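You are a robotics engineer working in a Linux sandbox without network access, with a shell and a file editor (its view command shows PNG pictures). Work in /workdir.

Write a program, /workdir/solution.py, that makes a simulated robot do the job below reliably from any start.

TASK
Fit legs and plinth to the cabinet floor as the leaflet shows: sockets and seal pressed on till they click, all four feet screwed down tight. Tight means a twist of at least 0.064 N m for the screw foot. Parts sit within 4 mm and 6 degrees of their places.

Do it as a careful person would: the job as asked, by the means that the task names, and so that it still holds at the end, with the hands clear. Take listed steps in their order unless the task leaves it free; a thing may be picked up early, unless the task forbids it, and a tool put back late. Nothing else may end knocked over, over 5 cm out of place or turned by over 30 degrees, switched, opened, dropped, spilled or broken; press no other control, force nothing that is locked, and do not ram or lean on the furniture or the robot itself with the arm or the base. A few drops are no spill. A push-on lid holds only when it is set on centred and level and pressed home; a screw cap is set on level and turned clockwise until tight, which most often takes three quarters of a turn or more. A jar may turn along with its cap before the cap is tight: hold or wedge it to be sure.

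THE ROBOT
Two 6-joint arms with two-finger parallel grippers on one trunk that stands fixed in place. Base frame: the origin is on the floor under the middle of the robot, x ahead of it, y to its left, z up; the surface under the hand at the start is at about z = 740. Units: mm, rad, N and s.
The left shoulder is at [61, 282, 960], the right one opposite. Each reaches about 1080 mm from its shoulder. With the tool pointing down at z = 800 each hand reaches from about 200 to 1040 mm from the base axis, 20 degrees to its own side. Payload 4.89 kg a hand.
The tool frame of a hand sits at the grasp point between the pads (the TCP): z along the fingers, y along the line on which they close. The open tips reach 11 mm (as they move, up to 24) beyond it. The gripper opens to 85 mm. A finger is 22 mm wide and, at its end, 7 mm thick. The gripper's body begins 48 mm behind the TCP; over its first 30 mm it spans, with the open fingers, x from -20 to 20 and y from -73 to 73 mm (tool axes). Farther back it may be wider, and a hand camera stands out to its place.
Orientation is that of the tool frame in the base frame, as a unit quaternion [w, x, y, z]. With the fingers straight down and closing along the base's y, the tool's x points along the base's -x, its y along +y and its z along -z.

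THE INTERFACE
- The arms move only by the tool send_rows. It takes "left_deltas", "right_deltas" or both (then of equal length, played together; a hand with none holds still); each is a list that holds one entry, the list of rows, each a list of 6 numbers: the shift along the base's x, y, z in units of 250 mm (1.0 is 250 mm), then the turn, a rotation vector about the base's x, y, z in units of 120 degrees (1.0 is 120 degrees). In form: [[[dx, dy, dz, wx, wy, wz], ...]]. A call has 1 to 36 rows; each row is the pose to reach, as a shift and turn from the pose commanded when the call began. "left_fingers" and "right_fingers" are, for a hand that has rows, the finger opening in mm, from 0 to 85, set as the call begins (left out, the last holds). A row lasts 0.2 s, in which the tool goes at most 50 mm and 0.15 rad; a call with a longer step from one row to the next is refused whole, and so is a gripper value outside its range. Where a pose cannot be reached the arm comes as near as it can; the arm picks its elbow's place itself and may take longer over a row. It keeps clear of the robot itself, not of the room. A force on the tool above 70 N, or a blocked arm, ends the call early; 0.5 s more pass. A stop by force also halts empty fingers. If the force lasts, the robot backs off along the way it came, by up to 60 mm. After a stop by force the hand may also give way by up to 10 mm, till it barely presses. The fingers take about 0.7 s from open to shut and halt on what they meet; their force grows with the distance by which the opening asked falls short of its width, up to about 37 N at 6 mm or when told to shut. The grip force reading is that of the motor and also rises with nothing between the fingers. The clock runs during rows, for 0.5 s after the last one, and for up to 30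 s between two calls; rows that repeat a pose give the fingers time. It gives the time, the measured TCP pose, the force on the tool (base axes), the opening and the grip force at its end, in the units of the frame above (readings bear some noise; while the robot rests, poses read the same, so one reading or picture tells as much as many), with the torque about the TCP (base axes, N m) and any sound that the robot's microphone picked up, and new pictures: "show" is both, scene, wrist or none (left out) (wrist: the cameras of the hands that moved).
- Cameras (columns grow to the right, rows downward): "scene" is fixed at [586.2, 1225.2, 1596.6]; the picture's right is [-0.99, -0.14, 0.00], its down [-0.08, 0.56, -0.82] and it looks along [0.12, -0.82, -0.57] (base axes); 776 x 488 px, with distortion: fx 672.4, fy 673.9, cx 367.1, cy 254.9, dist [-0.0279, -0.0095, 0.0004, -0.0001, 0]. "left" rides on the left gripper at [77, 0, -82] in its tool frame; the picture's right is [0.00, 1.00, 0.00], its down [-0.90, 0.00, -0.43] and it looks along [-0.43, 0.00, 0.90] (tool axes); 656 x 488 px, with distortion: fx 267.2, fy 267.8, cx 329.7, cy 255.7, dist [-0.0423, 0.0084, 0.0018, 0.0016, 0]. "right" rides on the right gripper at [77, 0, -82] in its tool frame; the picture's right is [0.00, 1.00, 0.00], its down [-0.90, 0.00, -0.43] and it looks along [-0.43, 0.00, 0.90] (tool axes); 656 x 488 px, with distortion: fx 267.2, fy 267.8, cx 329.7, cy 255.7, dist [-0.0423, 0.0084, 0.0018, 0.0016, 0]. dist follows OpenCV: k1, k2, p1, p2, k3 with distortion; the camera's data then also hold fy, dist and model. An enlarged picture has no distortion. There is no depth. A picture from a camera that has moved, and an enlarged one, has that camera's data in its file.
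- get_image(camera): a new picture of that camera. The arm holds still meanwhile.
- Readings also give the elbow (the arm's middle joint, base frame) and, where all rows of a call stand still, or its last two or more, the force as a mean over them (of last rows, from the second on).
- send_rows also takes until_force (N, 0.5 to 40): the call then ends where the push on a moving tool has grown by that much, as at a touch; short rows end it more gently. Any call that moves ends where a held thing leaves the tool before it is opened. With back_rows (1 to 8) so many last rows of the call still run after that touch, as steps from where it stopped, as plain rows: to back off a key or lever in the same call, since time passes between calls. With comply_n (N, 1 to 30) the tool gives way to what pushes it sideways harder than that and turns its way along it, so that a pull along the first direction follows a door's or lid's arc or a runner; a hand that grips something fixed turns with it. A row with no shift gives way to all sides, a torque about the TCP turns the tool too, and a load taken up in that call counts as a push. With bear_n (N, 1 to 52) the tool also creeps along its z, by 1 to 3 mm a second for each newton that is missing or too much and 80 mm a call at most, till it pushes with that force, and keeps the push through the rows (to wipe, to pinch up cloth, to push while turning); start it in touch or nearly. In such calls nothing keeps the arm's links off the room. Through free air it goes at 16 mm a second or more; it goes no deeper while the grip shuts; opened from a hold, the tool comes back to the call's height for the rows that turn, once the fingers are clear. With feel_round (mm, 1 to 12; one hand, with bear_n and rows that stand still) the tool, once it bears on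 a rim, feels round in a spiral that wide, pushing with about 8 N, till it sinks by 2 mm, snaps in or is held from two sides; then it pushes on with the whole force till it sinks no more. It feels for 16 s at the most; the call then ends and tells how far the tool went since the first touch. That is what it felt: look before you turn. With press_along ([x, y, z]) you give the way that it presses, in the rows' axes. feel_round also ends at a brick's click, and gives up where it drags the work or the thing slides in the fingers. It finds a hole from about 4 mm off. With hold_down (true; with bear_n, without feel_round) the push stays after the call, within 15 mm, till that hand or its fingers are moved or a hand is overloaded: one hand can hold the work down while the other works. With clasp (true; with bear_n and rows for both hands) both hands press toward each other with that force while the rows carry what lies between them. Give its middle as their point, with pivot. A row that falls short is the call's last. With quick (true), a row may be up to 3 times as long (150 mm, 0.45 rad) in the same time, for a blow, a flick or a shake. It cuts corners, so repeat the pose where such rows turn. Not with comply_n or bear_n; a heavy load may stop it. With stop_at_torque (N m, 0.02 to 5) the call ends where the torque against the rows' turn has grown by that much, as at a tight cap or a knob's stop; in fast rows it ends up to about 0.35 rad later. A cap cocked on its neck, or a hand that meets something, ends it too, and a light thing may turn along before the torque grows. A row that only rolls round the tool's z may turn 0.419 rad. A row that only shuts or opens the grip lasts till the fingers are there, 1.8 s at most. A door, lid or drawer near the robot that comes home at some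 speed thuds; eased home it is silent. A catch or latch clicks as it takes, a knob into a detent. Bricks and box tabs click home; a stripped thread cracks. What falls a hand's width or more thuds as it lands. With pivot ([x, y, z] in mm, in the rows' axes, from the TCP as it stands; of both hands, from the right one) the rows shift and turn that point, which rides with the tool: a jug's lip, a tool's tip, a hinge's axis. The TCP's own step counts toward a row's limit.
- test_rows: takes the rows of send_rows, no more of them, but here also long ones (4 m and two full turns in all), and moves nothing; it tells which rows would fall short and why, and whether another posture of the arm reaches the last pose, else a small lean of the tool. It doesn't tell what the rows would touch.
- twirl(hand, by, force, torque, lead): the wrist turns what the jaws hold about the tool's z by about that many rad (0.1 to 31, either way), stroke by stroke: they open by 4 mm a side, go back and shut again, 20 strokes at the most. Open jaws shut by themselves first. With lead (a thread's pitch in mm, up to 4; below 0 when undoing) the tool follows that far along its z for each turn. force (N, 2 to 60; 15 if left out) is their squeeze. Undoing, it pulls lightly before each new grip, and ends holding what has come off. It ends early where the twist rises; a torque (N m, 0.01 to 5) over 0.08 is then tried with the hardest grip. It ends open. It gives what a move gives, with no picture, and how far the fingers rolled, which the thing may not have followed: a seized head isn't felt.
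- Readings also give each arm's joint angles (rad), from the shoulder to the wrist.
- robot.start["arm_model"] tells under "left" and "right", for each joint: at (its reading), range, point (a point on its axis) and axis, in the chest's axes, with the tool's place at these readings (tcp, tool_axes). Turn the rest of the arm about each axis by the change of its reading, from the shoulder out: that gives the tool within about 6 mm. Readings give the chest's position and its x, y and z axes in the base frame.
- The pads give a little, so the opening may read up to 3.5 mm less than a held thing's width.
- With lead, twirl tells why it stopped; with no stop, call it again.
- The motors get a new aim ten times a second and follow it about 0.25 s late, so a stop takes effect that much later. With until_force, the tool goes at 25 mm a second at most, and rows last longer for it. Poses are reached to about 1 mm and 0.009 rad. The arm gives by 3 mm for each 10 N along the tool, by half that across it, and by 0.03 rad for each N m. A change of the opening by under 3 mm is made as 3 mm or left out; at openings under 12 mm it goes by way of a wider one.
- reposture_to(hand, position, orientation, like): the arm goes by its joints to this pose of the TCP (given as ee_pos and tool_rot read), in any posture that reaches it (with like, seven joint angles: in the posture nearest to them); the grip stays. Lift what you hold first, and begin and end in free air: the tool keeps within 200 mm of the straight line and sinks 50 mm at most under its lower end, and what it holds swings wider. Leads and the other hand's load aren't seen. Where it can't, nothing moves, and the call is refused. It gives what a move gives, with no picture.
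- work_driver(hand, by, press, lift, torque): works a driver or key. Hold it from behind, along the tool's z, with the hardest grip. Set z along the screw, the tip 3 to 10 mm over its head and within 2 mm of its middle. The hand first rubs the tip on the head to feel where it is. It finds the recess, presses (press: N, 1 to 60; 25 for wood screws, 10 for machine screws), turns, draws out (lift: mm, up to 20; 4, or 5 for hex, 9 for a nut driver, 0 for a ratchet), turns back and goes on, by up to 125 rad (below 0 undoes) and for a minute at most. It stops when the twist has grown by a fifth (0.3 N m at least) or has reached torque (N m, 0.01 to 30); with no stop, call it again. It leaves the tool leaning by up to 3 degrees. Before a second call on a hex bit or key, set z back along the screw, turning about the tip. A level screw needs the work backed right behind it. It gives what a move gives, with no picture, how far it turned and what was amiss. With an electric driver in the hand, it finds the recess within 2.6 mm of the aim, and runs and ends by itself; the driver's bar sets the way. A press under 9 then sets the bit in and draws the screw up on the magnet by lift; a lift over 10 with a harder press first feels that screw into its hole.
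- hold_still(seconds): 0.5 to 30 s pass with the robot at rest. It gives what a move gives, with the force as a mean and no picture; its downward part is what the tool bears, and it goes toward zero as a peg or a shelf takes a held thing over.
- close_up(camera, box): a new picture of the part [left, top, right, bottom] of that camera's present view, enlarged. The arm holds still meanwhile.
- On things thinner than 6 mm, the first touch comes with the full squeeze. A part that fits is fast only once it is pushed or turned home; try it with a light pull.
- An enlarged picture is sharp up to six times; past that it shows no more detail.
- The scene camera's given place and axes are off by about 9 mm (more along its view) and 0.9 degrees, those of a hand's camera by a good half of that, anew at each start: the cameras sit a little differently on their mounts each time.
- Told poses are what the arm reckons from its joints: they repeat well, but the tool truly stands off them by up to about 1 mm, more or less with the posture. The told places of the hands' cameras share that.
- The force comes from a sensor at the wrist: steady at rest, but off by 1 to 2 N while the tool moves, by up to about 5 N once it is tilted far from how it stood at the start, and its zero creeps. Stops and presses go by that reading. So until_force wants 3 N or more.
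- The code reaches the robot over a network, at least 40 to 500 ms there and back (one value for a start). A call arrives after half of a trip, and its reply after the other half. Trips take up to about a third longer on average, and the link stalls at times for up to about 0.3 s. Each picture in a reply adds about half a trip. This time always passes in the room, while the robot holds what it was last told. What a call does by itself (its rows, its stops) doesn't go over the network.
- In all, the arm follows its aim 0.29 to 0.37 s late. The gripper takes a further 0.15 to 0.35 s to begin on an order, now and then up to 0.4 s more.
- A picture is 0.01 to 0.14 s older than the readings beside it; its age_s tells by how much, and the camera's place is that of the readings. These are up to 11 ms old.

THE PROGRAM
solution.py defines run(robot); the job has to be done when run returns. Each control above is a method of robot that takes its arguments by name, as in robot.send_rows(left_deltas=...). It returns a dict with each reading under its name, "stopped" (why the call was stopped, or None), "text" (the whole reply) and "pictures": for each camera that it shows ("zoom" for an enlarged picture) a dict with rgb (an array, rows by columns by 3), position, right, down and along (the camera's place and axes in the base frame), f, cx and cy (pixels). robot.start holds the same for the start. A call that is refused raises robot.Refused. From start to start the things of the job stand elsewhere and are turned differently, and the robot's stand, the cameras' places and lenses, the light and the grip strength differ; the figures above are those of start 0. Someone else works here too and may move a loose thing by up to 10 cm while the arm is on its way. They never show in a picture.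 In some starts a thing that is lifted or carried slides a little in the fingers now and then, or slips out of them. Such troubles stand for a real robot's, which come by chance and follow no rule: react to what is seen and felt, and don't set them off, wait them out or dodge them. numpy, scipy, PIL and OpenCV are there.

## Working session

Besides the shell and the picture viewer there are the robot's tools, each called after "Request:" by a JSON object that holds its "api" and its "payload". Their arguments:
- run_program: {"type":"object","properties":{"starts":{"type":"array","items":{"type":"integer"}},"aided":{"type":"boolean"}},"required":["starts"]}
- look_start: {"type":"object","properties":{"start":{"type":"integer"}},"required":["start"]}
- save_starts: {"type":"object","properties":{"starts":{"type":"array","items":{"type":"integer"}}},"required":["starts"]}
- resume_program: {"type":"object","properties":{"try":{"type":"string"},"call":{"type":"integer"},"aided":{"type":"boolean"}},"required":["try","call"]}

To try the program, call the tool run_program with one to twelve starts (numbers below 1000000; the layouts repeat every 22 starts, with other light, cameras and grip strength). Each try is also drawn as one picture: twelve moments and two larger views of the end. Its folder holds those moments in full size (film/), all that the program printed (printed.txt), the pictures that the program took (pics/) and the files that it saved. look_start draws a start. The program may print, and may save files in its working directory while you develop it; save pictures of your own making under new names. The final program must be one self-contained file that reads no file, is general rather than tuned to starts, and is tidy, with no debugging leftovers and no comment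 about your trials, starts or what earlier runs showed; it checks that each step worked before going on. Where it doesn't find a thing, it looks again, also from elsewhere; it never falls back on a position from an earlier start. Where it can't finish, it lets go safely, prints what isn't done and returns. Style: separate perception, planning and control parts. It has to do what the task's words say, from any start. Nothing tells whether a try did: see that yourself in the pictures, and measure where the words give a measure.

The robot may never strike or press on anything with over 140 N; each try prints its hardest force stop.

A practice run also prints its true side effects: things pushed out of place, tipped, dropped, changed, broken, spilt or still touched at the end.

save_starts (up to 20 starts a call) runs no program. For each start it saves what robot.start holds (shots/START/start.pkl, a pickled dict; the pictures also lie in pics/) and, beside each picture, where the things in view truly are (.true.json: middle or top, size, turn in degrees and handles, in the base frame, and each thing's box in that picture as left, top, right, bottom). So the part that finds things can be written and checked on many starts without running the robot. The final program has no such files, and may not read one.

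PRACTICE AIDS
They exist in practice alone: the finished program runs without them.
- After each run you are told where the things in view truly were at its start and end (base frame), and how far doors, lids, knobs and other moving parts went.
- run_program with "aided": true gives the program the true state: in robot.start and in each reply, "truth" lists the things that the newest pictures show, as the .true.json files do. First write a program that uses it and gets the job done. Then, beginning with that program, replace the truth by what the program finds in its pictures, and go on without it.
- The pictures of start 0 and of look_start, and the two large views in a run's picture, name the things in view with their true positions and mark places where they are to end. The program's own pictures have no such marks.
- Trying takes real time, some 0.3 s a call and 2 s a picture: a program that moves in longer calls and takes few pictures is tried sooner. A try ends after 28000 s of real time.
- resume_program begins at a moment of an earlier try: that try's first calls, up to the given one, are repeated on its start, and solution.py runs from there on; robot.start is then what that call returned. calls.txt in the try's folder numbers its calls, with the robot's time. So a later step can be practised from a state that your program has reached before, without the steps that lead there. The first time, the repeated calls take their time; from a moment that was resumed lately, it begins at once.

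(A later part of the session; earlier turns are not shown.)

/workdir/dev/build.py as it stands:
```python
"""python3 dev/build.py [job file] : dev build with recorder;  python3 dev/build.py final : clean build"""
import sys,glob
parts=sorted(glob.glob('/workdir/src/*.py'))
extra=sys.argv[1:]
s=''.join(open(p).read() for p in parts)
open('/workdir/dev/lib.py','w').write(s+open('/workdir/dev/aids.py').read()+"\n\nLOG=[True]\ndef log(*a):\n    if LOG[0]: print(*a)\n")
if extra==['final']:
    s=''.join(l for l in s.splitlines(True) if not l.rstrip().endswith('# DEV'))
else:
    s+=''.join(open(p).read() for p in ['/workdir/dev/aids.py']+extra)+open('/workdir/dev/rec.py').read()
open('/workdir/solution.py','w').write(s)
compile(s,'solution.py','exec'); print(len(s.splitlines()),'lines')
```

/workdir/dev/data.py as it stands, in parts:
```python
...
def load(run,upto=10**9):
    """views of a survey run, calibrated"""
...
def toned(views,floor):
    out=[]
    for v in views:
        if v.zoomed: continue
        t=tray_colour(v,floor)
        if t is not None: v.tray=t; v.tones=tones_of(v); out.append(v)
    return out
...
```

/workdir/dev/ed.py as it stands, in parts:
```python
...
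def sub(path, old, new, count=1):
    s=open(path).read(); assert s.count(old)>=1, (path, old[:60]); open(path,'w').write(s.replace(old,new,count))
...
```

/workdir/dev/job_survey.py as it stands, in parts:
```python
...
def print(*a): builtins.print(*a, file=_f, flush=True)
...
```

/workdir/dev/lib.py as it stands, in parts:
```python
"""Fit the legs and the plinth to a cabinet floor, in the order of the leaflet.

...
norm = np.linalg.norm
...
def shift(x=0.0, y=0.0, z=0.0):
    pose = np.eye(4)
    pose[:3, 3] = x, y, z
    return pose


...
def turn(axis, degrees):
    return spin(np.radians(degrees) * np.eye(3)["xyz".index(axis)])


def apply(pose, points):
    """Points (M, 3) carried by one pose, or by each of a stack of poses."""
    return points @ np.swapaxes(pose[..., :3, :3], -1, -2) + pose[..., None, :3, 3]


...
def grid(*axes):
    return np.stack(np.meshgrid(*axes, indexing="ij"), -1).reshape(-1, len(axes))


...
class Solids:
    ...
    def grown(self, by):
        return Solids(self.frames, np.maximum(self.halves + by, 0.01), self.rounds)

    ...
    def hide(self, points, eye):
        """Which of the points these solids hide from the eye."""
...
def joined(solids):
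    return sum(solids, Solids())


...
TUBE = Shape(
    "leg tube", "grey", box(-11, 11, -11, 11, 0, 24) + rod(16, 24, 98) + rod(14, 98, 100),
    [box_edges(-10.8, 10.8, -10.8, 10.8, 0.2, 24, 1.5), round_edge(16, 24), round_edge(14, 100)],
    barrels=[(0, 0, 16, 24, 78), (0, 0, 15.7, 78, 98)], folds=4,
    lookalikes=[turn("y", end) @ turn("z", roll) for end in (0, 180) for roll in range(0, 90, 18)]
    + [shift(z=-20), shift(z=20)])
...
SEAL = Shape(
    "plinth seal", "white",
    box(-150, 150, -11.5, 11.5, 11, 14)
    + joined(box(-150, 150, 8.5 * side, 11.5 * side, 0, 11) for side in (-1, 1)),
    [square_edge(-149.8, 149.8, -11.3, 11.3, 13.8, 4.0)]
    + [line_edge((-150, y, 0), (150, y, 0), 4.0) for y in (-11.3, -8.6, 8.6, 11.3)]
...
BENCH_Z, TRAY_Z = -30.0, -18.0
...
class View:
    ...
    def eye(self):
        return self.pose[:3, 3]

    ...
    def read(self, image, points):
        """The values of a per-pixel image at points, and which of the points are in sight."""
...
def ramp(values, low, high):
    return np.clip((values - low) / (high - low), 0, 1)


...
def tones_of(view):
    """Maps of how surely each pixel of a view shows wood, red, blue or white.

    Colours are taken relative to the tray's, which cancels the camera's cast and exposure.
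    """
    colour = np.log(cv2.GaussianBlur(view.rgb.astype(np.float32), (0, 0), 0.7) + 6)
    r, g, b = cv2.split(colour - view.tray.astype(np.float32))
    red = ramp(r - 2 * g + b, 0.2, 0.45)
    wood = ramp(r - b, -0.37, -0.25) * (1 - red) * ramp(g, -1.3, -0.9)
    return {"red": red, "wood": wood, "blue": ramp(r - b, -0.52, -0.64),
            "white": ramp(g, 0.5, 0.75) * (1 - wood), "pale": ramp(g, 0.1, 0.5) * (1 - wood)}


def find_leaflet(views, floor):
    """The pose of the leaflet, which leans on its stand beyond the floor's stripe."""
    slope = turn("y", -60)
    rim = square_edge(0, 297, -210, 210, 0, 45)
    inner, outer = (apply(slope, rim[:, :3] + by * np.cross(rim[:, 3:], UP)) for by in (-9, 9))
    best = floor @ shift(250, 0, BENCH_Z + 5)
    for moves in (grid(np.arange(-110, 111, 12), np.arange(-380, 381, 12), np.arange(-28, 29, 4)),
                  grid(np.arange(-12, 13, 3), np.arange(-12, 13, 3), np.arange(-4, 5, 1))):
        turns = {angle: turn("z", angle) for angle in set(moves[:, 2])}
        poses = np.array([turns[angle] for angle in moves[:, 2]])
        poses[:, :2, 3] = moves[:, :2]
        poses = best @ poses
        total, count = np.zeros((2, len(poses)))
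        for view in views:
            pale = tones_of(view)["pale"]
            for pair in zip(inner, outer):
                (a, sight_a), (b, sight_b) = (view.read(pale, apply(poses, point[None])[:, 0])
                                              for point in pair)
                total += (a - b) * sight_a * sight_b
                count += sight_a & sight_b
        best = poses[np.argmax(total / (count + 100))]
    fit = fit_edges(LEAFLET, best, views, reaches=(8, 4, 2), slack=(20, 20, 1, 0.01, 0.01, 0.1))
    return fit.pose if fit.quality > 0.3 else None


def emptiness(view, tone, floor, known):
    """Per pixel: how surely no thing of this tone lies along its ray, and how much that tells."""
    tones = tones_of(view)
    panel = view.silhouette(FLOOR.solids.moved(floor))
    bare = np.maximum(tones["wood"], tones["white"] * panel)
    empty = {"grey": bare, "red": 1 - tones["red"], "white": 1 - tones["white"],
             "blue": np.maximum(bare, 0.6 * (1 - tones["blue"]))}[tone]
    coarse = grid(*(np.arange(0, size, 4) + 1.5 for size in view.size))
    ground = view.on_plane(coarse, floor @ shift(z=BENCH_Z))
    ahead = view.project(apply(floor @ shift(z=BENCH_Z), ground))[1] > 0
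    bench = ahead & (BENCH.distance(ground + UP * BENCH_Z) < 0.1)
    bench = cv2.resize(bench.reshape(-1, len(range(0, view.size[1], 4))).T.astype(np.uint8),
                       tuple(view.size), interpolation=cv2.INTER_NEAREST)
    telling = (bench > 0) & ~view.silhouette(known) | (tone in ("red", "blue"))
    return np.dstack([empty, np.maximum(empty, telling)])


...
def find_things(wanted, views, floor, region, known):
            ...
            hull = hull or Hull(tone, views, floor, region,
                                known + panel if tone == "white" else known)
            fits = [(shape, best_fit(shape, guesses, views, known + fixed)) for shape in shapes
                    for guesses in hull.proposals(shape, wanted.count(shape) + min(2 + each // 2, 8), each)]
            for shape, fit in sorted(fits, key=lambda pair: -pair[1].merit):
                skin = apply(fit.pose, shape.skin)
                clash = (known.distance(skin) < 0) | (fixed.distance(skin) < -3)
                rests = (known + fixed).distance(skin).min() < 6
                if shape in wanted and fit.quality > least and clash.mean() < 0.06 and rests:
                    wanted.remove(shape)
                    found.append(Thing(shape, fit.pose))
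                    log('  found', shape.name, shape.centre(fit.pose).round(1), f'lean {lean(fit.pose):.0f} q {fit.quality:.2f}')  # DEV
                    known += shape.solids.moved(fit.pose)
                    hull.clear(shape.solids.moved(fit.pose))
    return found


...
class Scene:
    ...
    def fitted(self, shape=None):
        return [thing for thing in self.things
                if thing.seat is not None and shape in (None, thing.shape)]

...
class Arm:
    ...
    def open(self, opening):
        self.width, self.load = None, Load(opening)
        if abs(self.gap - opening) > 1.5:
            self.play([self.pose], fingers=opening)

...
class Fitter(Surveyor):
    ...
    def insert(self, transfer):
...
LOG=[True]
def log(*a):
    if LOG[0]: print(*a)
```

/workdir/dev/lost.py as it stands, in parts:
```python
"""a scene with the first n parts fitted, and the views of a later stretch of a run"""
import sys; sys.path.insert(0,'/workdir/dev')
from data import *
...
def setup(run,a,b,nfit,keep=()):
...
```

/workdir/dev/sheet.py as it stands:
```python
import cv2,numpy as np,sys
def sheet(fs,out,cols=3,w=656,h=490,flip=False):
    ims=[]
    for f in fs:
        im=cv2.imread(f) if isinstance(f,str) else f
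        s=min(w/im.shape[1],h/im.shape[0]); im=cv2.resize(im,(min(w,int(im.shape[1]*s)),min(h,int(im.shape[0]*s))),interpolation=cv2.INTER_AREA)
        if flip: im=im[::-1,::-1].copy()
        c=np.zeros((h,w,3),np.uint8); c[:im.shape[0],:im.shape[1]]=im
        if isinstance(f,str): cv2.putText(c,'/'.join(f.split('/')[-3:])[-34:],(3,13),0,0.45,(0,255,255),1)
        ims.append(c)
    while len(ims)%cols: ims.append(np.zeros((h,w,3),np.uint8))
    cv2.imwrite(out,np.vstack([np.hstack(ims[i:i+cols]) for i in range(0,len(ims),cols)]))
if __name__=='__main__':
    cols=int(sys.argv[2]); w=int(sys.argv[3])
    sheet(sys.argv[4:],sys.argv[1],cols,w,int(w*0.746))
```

View /tmp/o.png

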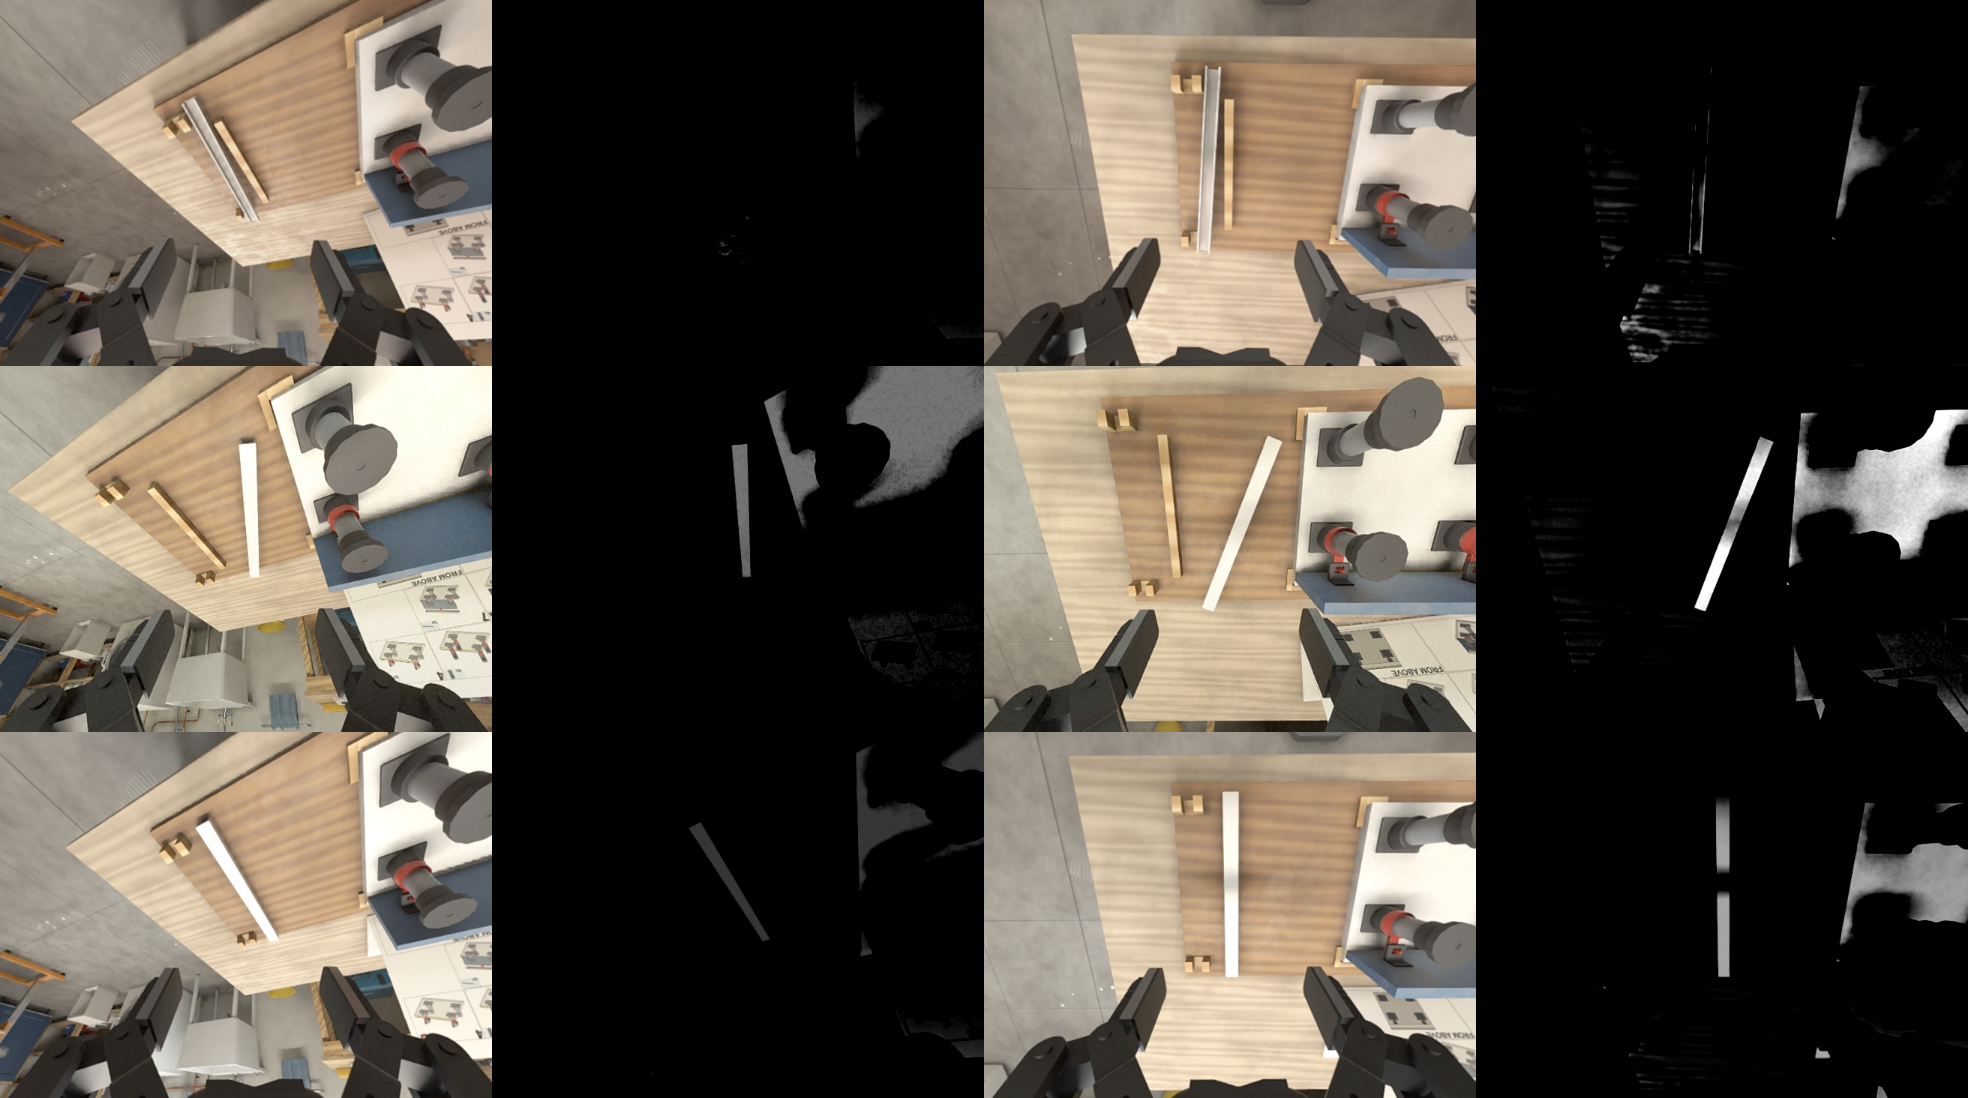

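```bash
cd /workdir; cat > /tmp/v3.py <<'E'
import sys; sys.path.insert(0,'/workdir/dev')
from lost import *
def vals(v,P):
    c=np.log(cv2.GaussianBlur(v.rgb.astype(np.float32),(0,0),0.7)+6)-v.tray
    x,s=v.read(c,P); x=x[s]; return np.c_[x[:,0]-x[:,2],x[:,1]]
def pc(a): return '-' if not len(a) else ' '.join(f'{q:5.2f}' for q in np.percentile(a,(5,25,50,75,95)))
def report(name,views,floor,pose):
    seal=apply(pose,grid(np.arange(-140,141,10),[-4,0,4],[7.]))
    bench=apply(floor,grid(np.arange(-180,200,20),np.r_[-580:-470:20,470:581:20],[BENCH_Z]))
    S=np.concatenate([vals(v,seal) for v in views if norm(v.eye-pose[:3,3])<600]); B=np.concatenate([vals(v,bench) for v in views if norm(v.eye-pose[:3,3])<600])
    print(name,'seal rb',pc(S[:,0]),'| g',pc(S[:,1]),'|| bench rb',pc(B[:,0]),'| g',pc(B[:,1]),flush=True)
for run,a,b in (('020_start76',653,691),('020_start78',705,743),('020_start79',634,672)):
    sc,views,truth=setup(run,a,b,15)
    t=[t for t in truth if 'seal' in t['name']][0]
    pose=shift(*t['centre'])@turn('z',t['yaw'])@turn('x',t['tilt'])@shift(*-SEAL.middle)
    report(run,views,sc.floor.pose,pose)
for run in sorted(glob.glob('runs/020_start*')+glob.glob('runs/019_start*')):
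    lib.LOG[0]=False
    views,floor,truth,R=load(run,54); views=toned(views,floor)
    t=[t for t in truth if 'seal' in t['name']][0]
    pose=shift(*t['centre'])@turn('z',t['yaw'])@turn('x',t['tilt'])@shift(*-SEAL.middle)
    report(run[5:],views,floor,pose)
E
OMP_NUM_THREADS=1 python3 /tmp/v3.py
```

```text
020_start76 seal rb -0.55 -0.52 -0.48 -0.45 -0.37 | g -0.12  0.23  0.37  0.45  0.60 || bench rb -0.49 -0.33 -0.30 -0.24 -0.08 | g -0.64  0.26  0.38  0.44  0.51
020_start78 seal rb -0.61 -0.56 -0.53 -0.52 -0.47 | g  0.53  0.61  0.63  0.66  0.73 || bench rb -0.45 -0.28 -0.26 -0.24 -0.10 | g -0.62  0.22  0.31  0.38  0.47
020_start79 seal rb -0.58 -0.56 -0.54 -0.51 -0.47 | g  0.54  0.57  0.63  0.65  0.70 || bench rb -0.45 -0.26 -0.25 -0.22 -0.06 | g -0.69  0.21  0.28  0.34  0.41
019_start48 seal rb -0.76 -0.50 -0.47 -0.43 -0.38 | g  0.15  0.54  0.73  0.83  1.00 || bench rb -0.83 -0.65 -0.36 -0.25 -0.14 | g -0.84 -0.55  0.26  0.56  0.73
019_start52 seal rb -0.67 -0.55 -0.51 -0.49 -0.43 | g  0.17  0.67  0.81  0.85  0.94 || bench rb -0.88 -0.68 -0.27 -0.23 -0.12 | g -0.67 -0.44  0.25  0.41  0.57
019_start53 seal rb -0.78 -0.56 -0.52 -0.47 -0.41 | g  0.44  0.80  0.90  0.95  1.02 || bench rb -0.89 -0.66 -0.30 -0.25 -0.12 | g -0.78 -0.44  0.23  0.64  0.80
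019_start54 seal rb -0.71 -0.49 -0.46 -0.43 -0.39 | g  0.41  0.74  0.84  0.89  1.01 || bench rb -0.85 -0.57 -0.26 -0.22 -0.16 | g -0.73 -0.39  0.34  0.55  0.68
019_start55 seal rb -0.76 -0.59 -0.55 -0.51 -0.42 | g  0.38  0.58  0.70  0.76  0.79 || bench rb -0.91 -0.55 -0.28 -0.25 -0.17 | g -0.78 -0.38  0.28  0.42  0.55
019_start56 seal rb -0.76 -0.51 -0.47 -0.44 -0.37 | g  0.17  0.62  0.81  0.86  0.93 || bench rb -0.85 -0.68 -0.29 -0.24 -0.18 | g -0.90 -0.58  0.27  0.44  0.60
019_start59 seal rb -0.86 -0.51 -0.47 -0.43 -0.37 | g -0.10  0.58  0.85  0.96  1.09 || bench rb -0.85 -0.63 -0.31 -0.26 -0.16 | g -0.80 -0.44  0.18  0.71  0.86
019_start61 seal rb -0.75 -0.48 -0.45 -0.43 -0.41 | g  0.36  0.66  0.75  0.81  0.87 || bench rb -0.88 -0.60 -0.29 -0.24 -0.15 | g -0.81 -0.46  0.31  0.46  0.61
019_start65 seal rb -0.71 -0.51 -0.47 -0.44 -0.34 | g  0.03  0.56  0.73  0.77  0.81 || bench rb -0.87 -0.71 -0.28 -0.23 -0.17 | g -0.92 -0.56  0.24  0.40  0.54
019_start69 seal rb -0.77 -0.51 -0.47 -0.44 -0.40 | g  0.30  0.63  0.77  0.84  0.89 || bench rb -0.90 -0.54 -0.27 -0.22 -0.13 | g -0.73 -0.45  0.30  0.42  0.58
019_start70 seal rb -0.71 -0.47 -0.45 -0.42 -0.40 | g  0.19  0.70  0.79  0.83  0.87 || bench rb -0.88 -0.62 -0.26 -0.22 -0.14 | g -0.70 -0.43  0.25  0.39  0.53
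019_start72 seal rb -0.76 -0.50 -0.46 -0.40 -0.36 | g  0.22  0.68  0.88  0.98  1.11 || bench rb -0.82 -0.59 -0.28 -0.23 -0.15 | g -0.73 -0.34  0.31  0.55  0.73
020_start73 seal rb -0.76 -0.49 -0.45 -0.41 -0.32 | g -0.02  0.42  0.80  0.84  0.89 || bench rb -0.88 -0.71 -0.29 -0.24 -0.17 | g -0.80 -0.50  0.25  0.41  0.55
020_start74 seal rb -0.76 -0.59 -0.54 -0.50 -0.43 | g  0.39  0.75  0.85  0.91  0.98 || bench rb -0.86 -0.55 -0.30 -0.25 -0.15 | g -0.58 -0.34  0.37  0.57  0.72
020_start75 seal rb -0.71 -0.53 -0.50 -0.45 -0.40 | g  0.17  0.58  0.80  0.84  0.93 || bench rb -0.90 -0.71 -0.27 -0.22 -0.15 | g -0.76 -0.41  0.27  0.41  0.58
020_start76 seal rb -0.76 -0.53 -0.50 -0.45 -0.41 | g  0.41  0.69  0.85  0.93  1.02 || bench rb -0.86 -0.70 -0.30 -0.24 -0.17 | g -0.79 -0.42  0.30  0.60  0.76
020_start77 seal rb -0.75 -0.50 -0.47 -0.43 -0.39 | g  0.52  0.72  0.85  0.95  1.09 || bench rb -0.86 -0.62 -0.31 -0.25 -0.18 | g -0.80 -0.40  0.33  0.58  0.78
020_start78 seal rb -0.76 -0.54 -0.51 -0.47 -0.39 | g  0.08  0.57  0.75  0.79  0.88 || bench rb -0.86 -0.56 -0.29 -0.25 -0.18 | g -0.89 -0.53  0.27  0.44  0.62
020_start79 seal rb -0.75 -0.55 -0.48 -0.43 -0.34 | g  0.03  0.47  0.72  0.80  0.83 || bench rb -0.85 -0.70 -0.29 -0.24 -0.13 | g -0.81 -0.50  0.29  0.42  0.56
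020_start80 seal rb -0.76 -0.48 -0.43 -0.40 -0.33 | g  0.10  0.53  0.69  0.80  1.05 || bench rb -0.84 -0.69 -0.34 -0.26 -0.13 | g -0.89 -0.55  0.26  0.58  0.75
020_start81 seal rb -0.72 -0.51 -0.47 -0.43 -0.37 | g  0.08  0.48  0.76  0.81  0.86 || bench rb -0.93 -0.75 -0.28 -0.22 -0.15 | g -0.76 -0.40  0.21  0.35  0.47
020_start82 seal rb -0.72 -0.53 -0.48 -0.45 -0.40 | g  0.37  0.62  0.82  0.92  1.04 || bench rb -0.89 -0.70 -0.26 -0.23 -0.15 | g -0.72 -0.39  0.39  0.57  0.72
020_start83 seal rb -0.74 -0.48 -0.45 -0.43 -0.39 | g  0.28  0.59  0.76  0.84  0.97 || bench rb -0.84 -0.61 -0.29 -0.25 -0.16 | g -0.78 -0.43  0.35  0.51  0.66
020_start84 seal rb -0.78 -0.51 -0.48 -0.46 -0.42 | g  0.37  0.70  0.84  0.90  0.95 || bench rb -0.90 -0.63 -0.31 -0.25 -0.17 | g -0.83 -0.43  0.30  0.53  0.70
```

```bash
cd /workdir; cat > /tmp/v4.py <<'E'
import sys; sys.path.insert(0,'/workdir/dev')
from lost import *
def vals(v,P,hide=None):
    if hide is not None: P=P[~hide.hide(P,v.eye)]
    c=np.log(cv2.GaussianBlur(v.rgb.astype(np.float32),(0,0),0.7)+6)-v.tray
    x,s=v.read(c,P); x=x[s]; return np.c_[x[:,0]-x[:,2],x[:,1]]
def pc(a): return '-' if not len(a) else ' '.join(f'{q:5.2f}' for q in np.percentile(a,(5,25,50,75,95)))
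def report(name,views,floor,tubes,hide=None):
    panel=apply(floor,grid(np.arange(-120,95,10),np.arange(-140,141,10),[0.]))
    T=np.concatenate([vals(v,apply(p,grid([-5,0,5],[-5,0,5],[50,56,62,68.]))) for p in tubes for v in views if norm(v.eye-p[:3,3])<600 and (v.eye[2]-p[2,3])<0.85*norm(v.eye-p[:3,3])])
    B=np.concatenate([vals(v,panel,hide) for v in views if norm(v.eye-floor[:3,3])<600])
    print(name,'tube rb',pc(T[:,0]),'| g',pc(T[:,1]),'|| panel rb',pc(B[:,0]),'| g',pc(B[:,1]),flush=True)
for run,a,b in (('020_start76',653,691),('020_start78',705,743),('020_start79',634,672)):
    sc,views,truth=setup(run,a,b,15)
    report(run,views,sc.floor.pose,[t.pose for t in sc.fitted(TUBE)],joined(t.solids for t in sc.things).grown(3))
for run in sorted(glob.glob('runs/020_start*'))[:8]:
    lib.LOG[0]=False
    views,floor,truth,R=load(run,54); views=toned(views,floor)
    ps=[shift(*t['centre'])@shift(*-TUBE.middle) for t in truth if 'tube' in t['name'] and t['tilt']==0]
    if ps: report(run[5:],views,floor,ps)
E
OMP_NUM_THREADS=1 python3 /tmp/v4.py
```

```text
020_start76 tube rb -0.62 -0.54 -0.49 -0.36 -0.24 | g -1.30 -0.74 -0.41 -0.18  0.25 || panel rb -0.52 -0.49 -0.46 -0.44 -0.40 | g  0.04  0.38  0.48  0.71  0.83
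020_start78 tube rb -0.52 -0.48 -0.44 -0.34 -0.19 | g -1.31 -0.89 -0.47 -0.32 -0.14 || panel rb -0.54 -0.51 -0.49 -0.47 -0.44 | g  0.21  0.53  0.59  0.68  0.77
020_start79 tube rb -0.55 -0.49 -0.43 -0.33 -0.18 | g -1.42 -0.94 -0.62 -0.32 -0.07 || panel rb -0.54 -0.50 -0.48 -0.45 -0.42 | g  0.24  0.52  0.59  0.70  0.78
020_start73 tube rb -0.58 -0.55 -0.53 -0.52 -0.35 | g -0.80 -0.07  0.07  0.13  0.22 || panel rb -0.55 -0.51 -0.49 -0.45 -0.36 | g  0.66  0.79  0.84  0.88  0.93
020_start74 tube rb -0.59 -0.54 -0.49 -0.40 -0.27 | g -0.53 -0.32 -0.16 -0.03  0.16 || panel rb -0.59 -0.54 -0.50 -0.47 -0.41 | g  0.62  0.76  0.82  0.89  0.94
020_start75 tube rb -0.62 -0.60 -0.58 -0.54 -0.35 | g -0.56 -0.11  0.08  0.16  0.26 || panel rb -0.64 -0.59 -0.55 -0.50 -0.44 | g  0.64  0.75  0.81  0.85  0.90
020_start76 tube rb -0.56 -0.51 -0.48 -0.41 -0.23 | g -0.71 -0.36 -0.09  0.08  0.24 || panel rb -0.59 -0.55 -0.52 -0.47 -0.43 | g  0.77  0.87  0.93  0.99  1.06
020_start77 tube rb -0.60 -0.56 -0.52 -0.45 -0.35 | g -0.55 -0.31 -0.09  0.09  0.27 || panel rb -0.55 -0.51 -0.48 -0.44 -0.39 | g  0.70  0.86  0.93  1.00  1.09
020_start78 tube rb -0.60 -0.56 -0.51 -0.45 -0.25 | g -0.79 -0.43 -0.11  0.05  0.21 || panel rb -0.63 -0.57 -0.53 -0.49 -0.44 | g  0.62  0.76  0.79  0.83  0.89
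020_start79 tube rb -0.61 -0.59 -0.55 -0.49 -0.28 | g -0.84 -0.35 -0.07  0.09  0.34 || panel rb -0.61 -0.55 -0.53 -0.50 -0.42 | g  0.61  0.72  0.78  0.83  0.89
020_start80 tube rb -0.64 -0.57 -0.51 -0.45 -0.28 | g -0.62 -0.24 -0.01  0.11  0.47 || panel rb -0.57 -0.52 -0.47 -0.44 -0.39 | g  0.58  0.79  0.91  1.01  1.12
```

```bash
cd /workdir; cat dev/ed.py; python3 - <<'E'
import sys; sys.path.insert(0,'dev')
from ed import *
sub(P,'"white": ramp(g, 0.5, 0.75) * (1 - wood), "pale": ramp(g, 0.1, 0.5) * (1 - wood)}','"white": ramp(g, 0.05, 0.35) * (1 - wood), "bright": ramp(g, 0.25, 0.5)}')
sub(P,'pale = tones_of(view)["pale"]','white = tones_of(view)["white"]')
sub(P,'view.read(pale, apply','view.read(white, apply')
sub(P,'tones["white"] * panel)','tones["bright"] * panel)')
sub(P,'shows wood, red, blue or white.','shows wood, red, blue, white or bright.')
E
python3 dev/build.py; OMP_NUM_THREADS=1 python3 /tmp/v2.py; cat dev/test_find.py
```

```text
G='/workdir/src/a_geometry.py'; P='/workdir/src/b_perception.py'; C='/workdir/src/c_planning.py'; D='/workdir/src/d_control.py'; J='/workdir/src/e_job.py'
def sub(path, old, new, count=1):
    s=open(path).read(); assert s.count(old)>=1, (path, old[:60]); open(path,'w').write(s.replace(old,new,count))
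def between(path, a, b, new):
    s=open(path).read(); i=s.index(a); j=s.index(b,i) if b else len(s); open(path,'w').write(s[:i]+new+s[j:])
2516 lines
020_start76 [839.0, -269.0, 773.0] floor [846. 120. 769.] true fit 0.6542695164622233
  lump 2851 [1010. -456.  743.] [1174. -328.  855.]
  lump 1910 [ 695. -296.  755.] [1015. -248.  815.]
  lump 670 [787. -28. 783.] [859.   0. 847.]
  lump 100 [1094. -396.  803.] [1154. -364.  847.]
  lump 61 [1086. -476.  743.] [1122. -448.  759.]
  fit 0.22 593 [1096. -378.  779.] 148.0 27.0
  fit 0.67 1610 [ 827. -268.  774.] 176.0 53.0
  fit 0.13 1102 [800. -16. 828.] 179.0 52.0
020_start78 [832.0, -179.0, 759.0] floor [795.  70. 770.] true fit 0.8996259001913528
  lump 3896 [952. -46. 804.] [1092.   22.  896.]
  lump 2826 [ 691. -246.  744.] [ 983. -114.  792.]
  lump 22 [952.   6. 880.] [968.  18. 896.]
  lump 10 [747. -78. 876.] [763. -74. 896.]
  lump 8 [1115.  -46.  772.] [1123.  -46.  788.]
  fit 0.46 399 [1002.   11.  873.] -178.0 88.0
  fit 0.9 1416 [ 831. -179.  759.] 158.0 2.0
020_start79 [799.0, -386.0, 766.0] floor [795. -30. 770.] true fit 0.7683745121333462
  lump 2888 [ 652. -398.  752.] [ 964. -374.  792.]
  lump 463 [ 980. -174.  792.] [1032. -150.  860.]
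  lump 271 [ 744. -178.  784.] [ 804. -162.  844.]
  lump 101 [ 928. -178.  864.] [ 964. -162.  896.]
  lump 12 [ 860. -178.  784.] [ 872. -170.  788.]
  fit 0.79 1401 [ 799. -386.  767.] 180.0 1.0
  fit 0.31 774 [ 942. -192.  914.] -162.0 84.0
  fit 0.19 1131 [ 807. -168.  793.] -180.0 51.0
"""re-discover the things of logged first surveys and compare with the truth files"""
import sys; sys.path.insert(0,'/workdir/dev')
from data import *
lib.LOG[0]=False
for run in sys.argv[1:]:
    views,floor,truth,R=load(run,75); truth=tru(run); t0=time.time(); sc=Scene(floor); sc.discover([v for v in views if not v.zoomed]); bad=[]
    for t in truth:
        if t['name'] not in KIND: continue
        sh=KIND[t['name']]; d,th=min([(norm(x.centre-t['centre']),x) for x in sc.things if x.shape is sh],default=(999,None),key=lambda a:a[0])
        if d>4: bad.append(f"MISS {t['name']} {t['centre']} t{t['tilt']} d{d:.0f}"); continue
        p=truth_pose(t); e=abs(lean(th.pose)-t['tilt']) if p is None else min(np.degrees(norm(turn_between(p@w,th.pose))) for w in sh.twins()) if sh is not FOOT else lean(th.pose)
        if e>4: bad.append(f"{sh.name} e{e:.0f}")
    print(run[-11:],'%.0fs'%(time.time()-t0),len(sc.things),bad,flush=True)
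```

```bash
cd /workdir; python3 - <<'E'
import sys; sys.path.insert(0,'dev')
from ed import *
sub(P,'''                if shape in wanted and fit.quality > least and clash.mean() < 0.06 and rests:''','''                clear = fit.quality > least + 0.14 * shape.long
                if shape in wanted and clear and clash.mean() < 0.06 and rests:''')
E
python3 dev/build.py; n=$(grep -n "plinth board 0" runs/020_start84/dev.txt | head -1 | cut -d: -f1); sed -n "$n,\$p" runs/020_start84/dev.txt | cut -c1-150; cat /tmp/u4.py | head -30
```

```text
2517 lines
plinth board 0 [2409 s]: right from [ 795. -333.  814.] tilt 20 cost 7.9 
  base q 0.75/1617 d[-1.5  0.2 -0.3] r[ 0.  -0.  -0.5]
  gauge clip 0 q 0.75/178 d[ 0.5 -0.2  0.1] r[ 0.1 -0.   0.1]
  gauge clip 1 q 0.76/179 d[-0.5 -1.2  0. ] r[-0.1 -0.  -4.6]
  adjust plinth clip left tilt 50 d[0. 1. 0.] r[-0.  -0.   4.6]
  inspect q 0.73/155 d[ 0.4  0.2 -0.3] r[-0.1  0.2  0.2]
  at grasp [-0.1 -0.6  0.3]
  moved [-1.9 -1.1 -2. ]
  base q 0.76/1706 d[ 0.1 -0.2 -0. ] r[ 0. -0.  0.]
  gauge clip 0 q 0.76/179 d[0.1 0.1 0.1] r[ 0.  -0.   0.1]
  gauge clip 1 q 0.75/176 d[-0.6  0.4 -0.2] r[-0.1  0.2  0.1]
  examine q 0.66/1262 d[ 0.  -0.   0.1] r[-0.  0.  0.]
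  inspect q 0.80/347 d[0.  0.1 0.6] r[-0.1 -0.  -0.1]
  at grasp [ 0.5 -0.3 -0.5]
  lifted 16.0 [ 0.6 -1.3 -4.3]
  in hand q 0.85/119 d[-0.4  0.3  0.2] r[-0.1 -0.   0. ]
  in hand q 0.79/121 d[-0.7  0.2  0. ] r[0.1 0.1 0. ]
    ! ["stopped in row 8 (right hand): the force on the tool changed by as much as was asked; the commanded pose now lies on the row's lin"]
  touch h -0.1 [ 0.2 -0.1] [0.4 0.5 2.2]
  inspect q 0.73/351 d[ 0.8 -0.7  1. ] r[-0.4  0.3  0.1]
  off seat d[-0.1 -0.9  1.7] r[-0.4 -3.8  0.2]
plinth seal 0 [2605 s]: left from [ 795. -284.  766.] tilt 30 cost 5.0 
  base q 0.70/1539 d[ 0.5  0.2 -0.4] r[-0.   0.   0.2]
  gauge board q 0.60/1363 d[ 0.5 -0.7 -0.1] r[ 0.1 -3.6  0.3]
  gauge clip 0 q 0.73/132 d[ 0.4 -1.2  0. ] r[0.  0.  1.5]
  gauge clip 1 q 0.74/138 d[-0.6  0.   0.1] r[-0.1  0.  -0.1]
  examine q 0.72/836 d[0.1 0.5 0.5] r[-3.1 -0.2  0.1]
  inspect q 0.84/211 d[-1.3 -0.3  0.6] r[ 0.4  0.1 -0. ]
  at grasp [ 0.2 -0.3  0.3]
  lifted 23.1 [-1.2 -1.  -3.2]
  in hand q 0.90/99 d[-0.   0.3 -0.1] r[-0.2 -0.2 -0.3]
    ! ['stopped in row 2 (left hand): the held thing left the tool; the commanded pose is now the measured one']
TROUBLE the left hand has lost what it held 2681.5
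  search [ 797. -286.  853.] ['plinth seal']
  found plinth seal [ 783.7 -328.7  765.4] lean 93 q 0.76
plinth seal 0 [2715 s]: right from [ 784. -329.  765.] tilt 90 cost 64.3 rest
  examine q 0.79/1032 d[-0.1  0.3  0.3] r[ 1.4 -0.2  0.1]
  inspect q 0.89/237 d[-0.2  0.6  0.9] r[ 2.  -0.3  0. ]
  at grasp [-0.4 -0.3 -0. ]
  lifted 14.1 [ 0.3 -0.8 -0.5]
  in hand q 0.86/121 d[ 0.   0.2 -0.5] r[ 0.1 -0.  -0.1]
  in hand q 0.87/123 d[ 0.   0.  -0.1] r[ 0.1 -0.1 -0.1]
  inspect q 0.80/236 d[ 4.2 -8.   0.6] r[ 1.7 -0.9 -2. ]
plinth seal 0 [2789 s]: right from [ 748. -186.  768.] tilt 10 cost 17.5 rest
  examine q 0.87/834 d[ 0.3  0.9 -8.3] r[33.4 19.8  2.1]
TROUBLE the plinth seal is not where it was thought to be 2815.4
  search [ 748. -186.  768.] ['plinth seal']
  found plinth seal [ 748.2 -185.5  759.4] lean 0 q 0.88
plinth seal 0 [2836 s]: left from [ 748. -185.  759.] tilt 10 cost 2.6 
  base q 0.70/1578 d[ 0.  -0.  -0.2] r[-0.   0.1 -0. ]
  gauge board q 0.60/1362 d[ 0.7 -0.7  0. ] r[ 0.1 -3.4  0.3]
  gauge clip 0 q 0.73/139 d[ 0.3 -1.1  0.1] r[0.  0.  1.2]
  gauge clip 1 q 0.76/136 d[-0.5  0.2  0.1] r[-0.1  0.   0. ]
  examine q 0.78/830 d[ 0.7  0.  -0.1] r[-4.2 -2.6  0.2]
  inspect q 0.86/155 d[ 0.1 -0.3  1.1] r[ 0.   0.5 -0.1]
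  at grasp [-0.2 -0.3 -0.2]
  lifted 23.5 [-1.2 -0.6 -2.4]
  in hand q 0.89/104 d[0.  0.3 0. ] r[-0.  -0.2 -0.1]
  in hand q 0.85/103 d[-0.1 -0.9 -0.3] r[-0.1 -0.1 -0.1]
  host q 0.62/208 d[0.1 0.3 0.6] r[-0.1 -0.  -0. ]
    ! ["stopped in row 6 (left hand): the force on the tool changed by as much as was asked; the commanded pose now lies on the row's line"]
  touch h 7.2 [-0.7 -0.1] [-1.8 -0.2  0.4]
    16 N h 2.9 [-2.8 -0.3 13.3]
    ! ['heard: snap']
    24 N h 1.8 [-3.4  1.  23. ]
  press h 1.8 [-0.5  0.1] [-3.4  1.  23. ]
  unloaded h 1.9 [-0.3  0.2] [-0.7  0.4  0.7]
  off seat d[0.1 0.3 0. ] r[-0.  0. -0.]
  base q 0.71/1569 d[ 0.2 -0.   0.4] r[0.  0.1 0. ]
  gauge board q 0.54/1011 d[ 1.   1.1 -0. ] r[ 0.  -4.  -0.1]
  gauge clip 0 q 0.71/139 d[ 0.4 -0.7  0. ] r[0.  0.1 2.3]
  gauge clip 1 q 0.73/137 d[0.5 0.  0. ] r[-0.   0.  -0.2]
import sys; sys.path.insert(0,'/workdir/dev')
from data import *
for run in sys.argv[1:]:
    L=pickle.load(open(run+'/log.pkl','rb')); print('==',run); last={}
    i0=max(n for n,(nm,k,r) in enumerate(L) if nm=='twirl')
    for n,(nm,k,r) in enumerate(L):
        if n<i0: continue
        s=''
        for t in r.get('truth',[]):
            if any(w in t['name'] for w in('board','seal')) and 820<t['centre'][2]<900 and t['centre'][0]>870 or 'clip' in t['name']:
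                key=t['name']+('L' if 'clip' in t['name'] and t['centre'][1]>np.mean([u['centre'][1] for u in r['truth'] if 'socket' in u['name']] or [0]) else '')
                v=(t['centre'],t['yaw'],t['tilt'])
                if last.get(key)!=v: s+=f" {key[7:]} {t['centre']} {t['yaw']} t{t['tilt']}"
                last[key]=v
        if s: print(n,nm,{a:b for a,b in k.items() if 'deltas' not in a and a not in('box','press_along')},s)
    txt=open(run+'/dev.txt').read().splitlines()
    i=[k for k,l in enumerate(txt) if l.startswith('plinth board') and 'rest' not in l]
    print('\n'.join(l[:110] for l in txt[i[-1]:] if '!' not in l)); print([l for l in txt if l.startswith('calibrated')])
```

```bash
cd /workdir; cat > dev/endstate.py <<'E'
"""true end state of aided runs: each part's offset from its place on the floor"""
import sys; sys.path.insert(0,'/workdir/dev')
from data import *
for run in sys.argv[1:]:
    L=pickle.load(open(run+'/log.pkl','rb')); last={}
    for _,_,r in L:
        for t in r.get('truth',[]):
            if any(w in t['name'] for w in('board','seal','floor')): last[t['name']]=t
    f=last['cabinet floor']; b=last['plinth board']; s=last['plinth seal']
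    d=lambda t,o: np.subtract(t['centre'],f['centre'])[:2]-o
    g=[l.split('r[')[1][:-1] for l in open(run+'/dev.txt').read().splitlines() if 'gauge board' in l]
    print(run[5:],'floor',f['centre'],f['yaw'],'board',d(b,(97,0)),b['yaw'],b['tilt'],'seal',d(s,(111,0)),s['centre'][2],s['tilt'],'|',g[:1],g[-1:])
E
OMP_NUM_THREADS=1 python3 dev/endstate.py runs/019_start* runs/020_start*
```

```text
019_start48 floor [795.0, -30.0, 761.0] -90.0 board [-2. -2.] -90.0 0 seal [-2. -2.] 881.0 0 | [] []Traceback (most recent call last):
  File "/workdir/dev/endstate.py", line 9, in <module>
    f=last['cabinet floor']; b=last['plinth board']; s=last['plinth seal']
      ~~~~^^^^^^^^^^^^^^^^^
KeyError: 'cabinet floor'
```

```bash
cd /workdir; cat > dev/endstate.py <<'E'
"""true end state of aided runs: each part's offset from its place on the floor"""
import sys; sys.path.insert(0,'/workdir/dev')
from data import *
for run in sys.argv[1:]:
    L=pickle.load(open(run+'/log.pkl','rb')); last={}; socks={}
    for _,_,r in L:
        for t in r.get('truth',[]):
            if any(w in t['name'] for w in('board','seal')): last[t['name']]=t
    for _,_,r in L[-40:]:
        for t in r.get('truth',[]):
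            if 'socket' in t['name']: socks[tuple(np.round(np.array(t['centre'][:2])/20+.3))]=t['centre']
    S=np.array(list(socks.values()))
    if len(S)<2: continue
    F=S[S[:,0]>S[:,0].max()-30]; f=np.array([F[:,0].mean()-45,(F[:,1].max()+F[:,1].min())/2]); b=last['plinth board']; s=last['plinth seal']
    d=lambda t,o: t['centre'][:2]-f-o
    g=[l.split('r[')[1][:-1] for l in open(run+'/dev.txt').read().splitlines() if 'gauge board' in l]
    print(run[5:],'floor',f,'board',d(b,(97,0)),b['yaw'],b['tilt'],'seal',d(s,(111,0)),s['centre'][2],s['tilt'],'|',g[:1],g[-1:])
E
OMP_NUM_THREADS=1 python3 dev/endstate.py runs/019_start* runs/020_start*
```

```text
019_start48 floor [794.5 -30. ] board [-1.5 -2. ] -90.0 0 seal [-1.5 -2. ] 881.0 0 | [] []
019_start52 floor [794.5  69.5] board [-0.5 -0.5] -90.0 0 seal [-0.5 -0.5] 881.0 0 | [] []
019_start53 floor [843.5 -29. ] board [0.5 1. ] -90.0 0 seal [0.5 1. ] 881.0 0 | [] []
019_start54 floor [844.5 120. ] board [0.5 1. ] -91.0 0 seal [0.5 1. ] 881.0 0 | [] []
019_start55 floor [793.5 -30.5] board [-1.5  1.5] -90.0 0 seal [-1.5  1.5] 881.0 0 | [] []
019_start56 floor [793.5  70.5] board [-0.5 -0.5] -90.0 0 seal [-0.5 -0.5] 881.0 0 | [] []
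019_start59 floor [795.  -30.5] board [ 1.  -2.5] -90.0 0 seal [ 1.  -2.5] 881.0 0 | [] []
019_start61 floor [793.5  69. ] board [1.5 1. ] -90.0 1 seal [0.5 1. ] 881.0 1 | [] []
019_start65 floor [794.5  69. ] board [ 1.5 -1. ] -90.0 0 seal [ 1.5 -1. ] 881.0 0 | [] []
019_start69 floor [794.5  70. ] board [ 1.5 -1. ] -90.0 1 seal [ 0.5 -1. ] 881.0 1 | [] []
019_start70 floor [794.5 -30. ] board [-0.5  1. ] -90.0 0 seal [-0.5  1. ] 881.0 0 | [] []
019_start72 floor [845. 169.] board [0. 0.] -90.0 0 seal [0. 0.] 881.0 0 | [] []
020_start73 floor [794.5  69. ] board [1.5 1. ] -90.0 1 seal [0.5 1. ] 881.0 1 | ['-0.1 -1.5  0.1'] ['-0.1 -1.9  0.1']
020_start74 floor [794.5  69.5] board [ 0.5 -0.5] -90.0 0 seal [ 0.5 -0.5] 881.0 0 | ['-0.1 -0.1  0.1'] ['0.  0.3 0.3']
020_start75 floor [845.  -30.5] board [ 1.  -0.5] -90.0 1 seal [ 0.  -0.5] 881.0 1 | ['-0.2 -4.1 -0.2'] ['-0.1 -1.9 -0. ']
020_start76 floor [844.  120.5] board [-1.  -0.5] -90.0 0 seal [-116.  -389.5] 773.0 175 | [' 0.1 -0.4  0.2'] [' 0.1 -0.4  0.2']
020_start77 floor [794. -30.] board [ -30. -204.] -171.0 98 seal [-111. -355.] 766.0 0 | [] []
020_start78 floor [794.  70.] board [ 0. -1.] -91.0 3 seal [ -73. -249.] 759.0 0 | ['-0.1 -3.1 -0.4'] ['-0.1 -3.1 -0.4']
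020_start79 floor [794.  -30.5] board [1.  0.5] -90.0 0 seal [-106.  -355.5] 766.0 0 | ['-0.1 -0.3  0.2'] ['-0.1 -0.3  0.2']
020_start80 floor [794.5  69.5] board [ -96.5 -403.5] 180.0 0 seal [-110.5 -354.5] 766.0 0 | [] []
020_start81 floor [794.5 -30. ] board [ 0.5 -1. ] -90.0 0 seal [ 0.5 -1. ] 881.0 0 | [' 0.1 -0.3  0.1'] [' 0.1  0.1 -0.1']
020_start82 floor [793.5  70. ] board [0.5 0. ] -90.0 0 seal [0.5 0. ] 881.0 0 | ['-0.  -1.1  0.1'] [' 0.1 -0.4 -0.2']
020_start83 floor [793.5  70. ] board [ 1.5 -1. ] -90.0 2 seal [-0.5 -1. ] 881.0 2 | ['-0.1 -2.2  0.2'] ['-0.1 -2.3  0. ']
020_start84 floor [794.5  70. ] board [0.5 1. ] -90.0 4 seal [-2.5  0. ] 881.0 4 | [' 0.1 -3.6  0.3'] [' 0.  -4.  -0.1']
```

```bash
cd /workdir; n=$(grep -n "plinth board 0" runs/020_start77/dev.txt | head -1 | cut -d: -f1); sed -n "$n,+24p" runs/020_start77/dev.txt | cut -c1-150; cat dev/test_fallen.py; ls runs/020_start77/film | tail -3
```

```text
plinth board 0 [1721 s]: right from [ 795. -433.  812.] tilt 20 cost 2.1 
  base q 0.75/1590 d[-1.2 -1.  -0.2] r[ 0.  -0.  -0.2]
  gauge clip 1 q 0.78/179 d[ 0.  -0.4  0.1] r[-0.1 -0.  -0.5]
  gauge clip 0 q 0.78/179 d[-0.4 -0.3 -0. ] r[0.  0.  0.2]
  examine q 0.72/1258 d[-0.5 -0.2  0. ] r[0.1 0.1 0. ]
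  inspect q 0.85/248 d[0.2 0.2 0.4] r[ 0.1 -0.2 -0.1]
  at grasp [0.1 0.6 0.5]
  lifted 16.0 [ 1.1 -1.4 -4.1]
  in hand q 0.87/125 d[-0.1 -0.7 -0.2] r[-0.6  0.1 -0.1]
DROP plinth board [867.5, -354.1, 955.6] 1792.5
    ! []
TROUBLE the right hand has lost what it held 1796.3
  search [ 877. -331.  911.] ['plinth board']
  found plinth board [ 859.7 -233.2  770.5] lean 82 q 0.77
TROUBLE no way is found to bring a plinth board to its place 1817.0
  search [ 860. -233.  771.] ['plinth board']
  found plinth board [ 860.5 -233.   770.6] lean 82 q 0.80
TROUBLE no way is found to bring a plinth board to its place 1837.5
  search [ 860. -233.  771.] ['plinth board']
  found plinth board [ 860.4 -233.   770.6] lean 82 q 0.79
TROUBLE no way is found to bring a plinth board to its place 1858.5
  search [ 860. -233.  771.] ['plinth board']
  found plinth board [ 860.4 -233.   770.5] lean 82 q 0.80
TROUBLE no way is found to bring a plinth board to its place 1879.3
  search [ 860. -233.  771.] ['plinth board']
"""planning from fallen poses"""
import sys; sys.argv,args=sys.argv[:1],sys.argv[1:]
from mock import *
from scipy.spatial import ConvexHull
def rests_of(shape):
    """stable resting turns by convex hull"""
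    pts=np.concatenate(list(shape.solids.corners())); rng=np.random.default_rng(0)
    P=shape.middle+rng.uniform(-1,1,(200000,3))*shape.radius; com=P[(shape.solids.distance(P)<0)&(shape.bore.distance(P)>0)].mean(0)
    h=ConvexHull(pts); out=[]
    for eq,tri in zip(h.equations,h.simplices):
        n=eq[:3]; foot=com-(n@com+eq[3])*n; A=pts[tri]
        w=np.linalg.lstsq(np.r_[A.T,np.ones((1,3))],np.r_[foot,1],rcond=None)[0]
        if w.min()>-0.02 and all(np.degrees(np.arccos(np.clip(n@(t[:3,:3]@m),-1,1)))>16 for m,_ in out for t in shape.twins()):
            out.append((n,-(n@com+eq[3])))
    return [(spin(Rotation.align_vectors(-UP,n)[0].as_rotvec()),h) for n,h in out]
if __name__=='__main__':
  run=args[0]; names=args[1:]
  for shape in SEATS:
    if names and not any(n in shape.name for n in names): continue
    for rest,h in rests_of(shape):
        res=[]
        for k,(x,y,z,yaw) in enumerate([(40,230,TRAY_Z,20),(20,-230,TRAY_Z,170),(-20,0,0,100),(0,520,BENCH_Z,0)] if shape is not BOARD else [(0,225,TRAY_Z,0),(0,-240,TRAY_Z,170),(0,-240,TRAY_Z,10),(0,520,BENCH_Z,0)]):
            M=Mock(run); F=Dry(M); F.scene=sc=scene_of(run); F.out=[]
            while sc.vacant()[0][0] is not shape:
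                sh,seat=sc.vacant()[0]; t=sc.loose(sh)[0]; t.pose=sc.seat(sh,seat); t.seat=seat
            t=sc.loose(shape)[0]
            for o in sc.loose():
                if o is not t and (shape is BOARD or not o.shape.long): sc.things.remove(o)
            pose=turn('z',yaw)@rest@shift(*-shape.middle); pose=shift(x,y,z-apply(pose,np.concatenate(list(shape.solids.corners())))[:,2].min())@pose
            t.pose=sc.floor.pose@pose
            if sc.obstacles(t).distance(t.skin).min()<-2: res.append('clash'); continue
            t0=time.time(); F.fill(shape,0); res.append(' '.join(o for o in F.out if o[0] not in 'gxv^' or ':' in o).replace('no way is found to bring a ','NOWAY ')[:60]+' %.0fs'%(time.time()-t0))
        print(shape.name,'lean %.0f'%lean(rest),'up',rest[2,:3].round(1),'h %.0f'%h,res,flush=True)
09_1432s.png
10_1698s.png
11_1950s.png
```

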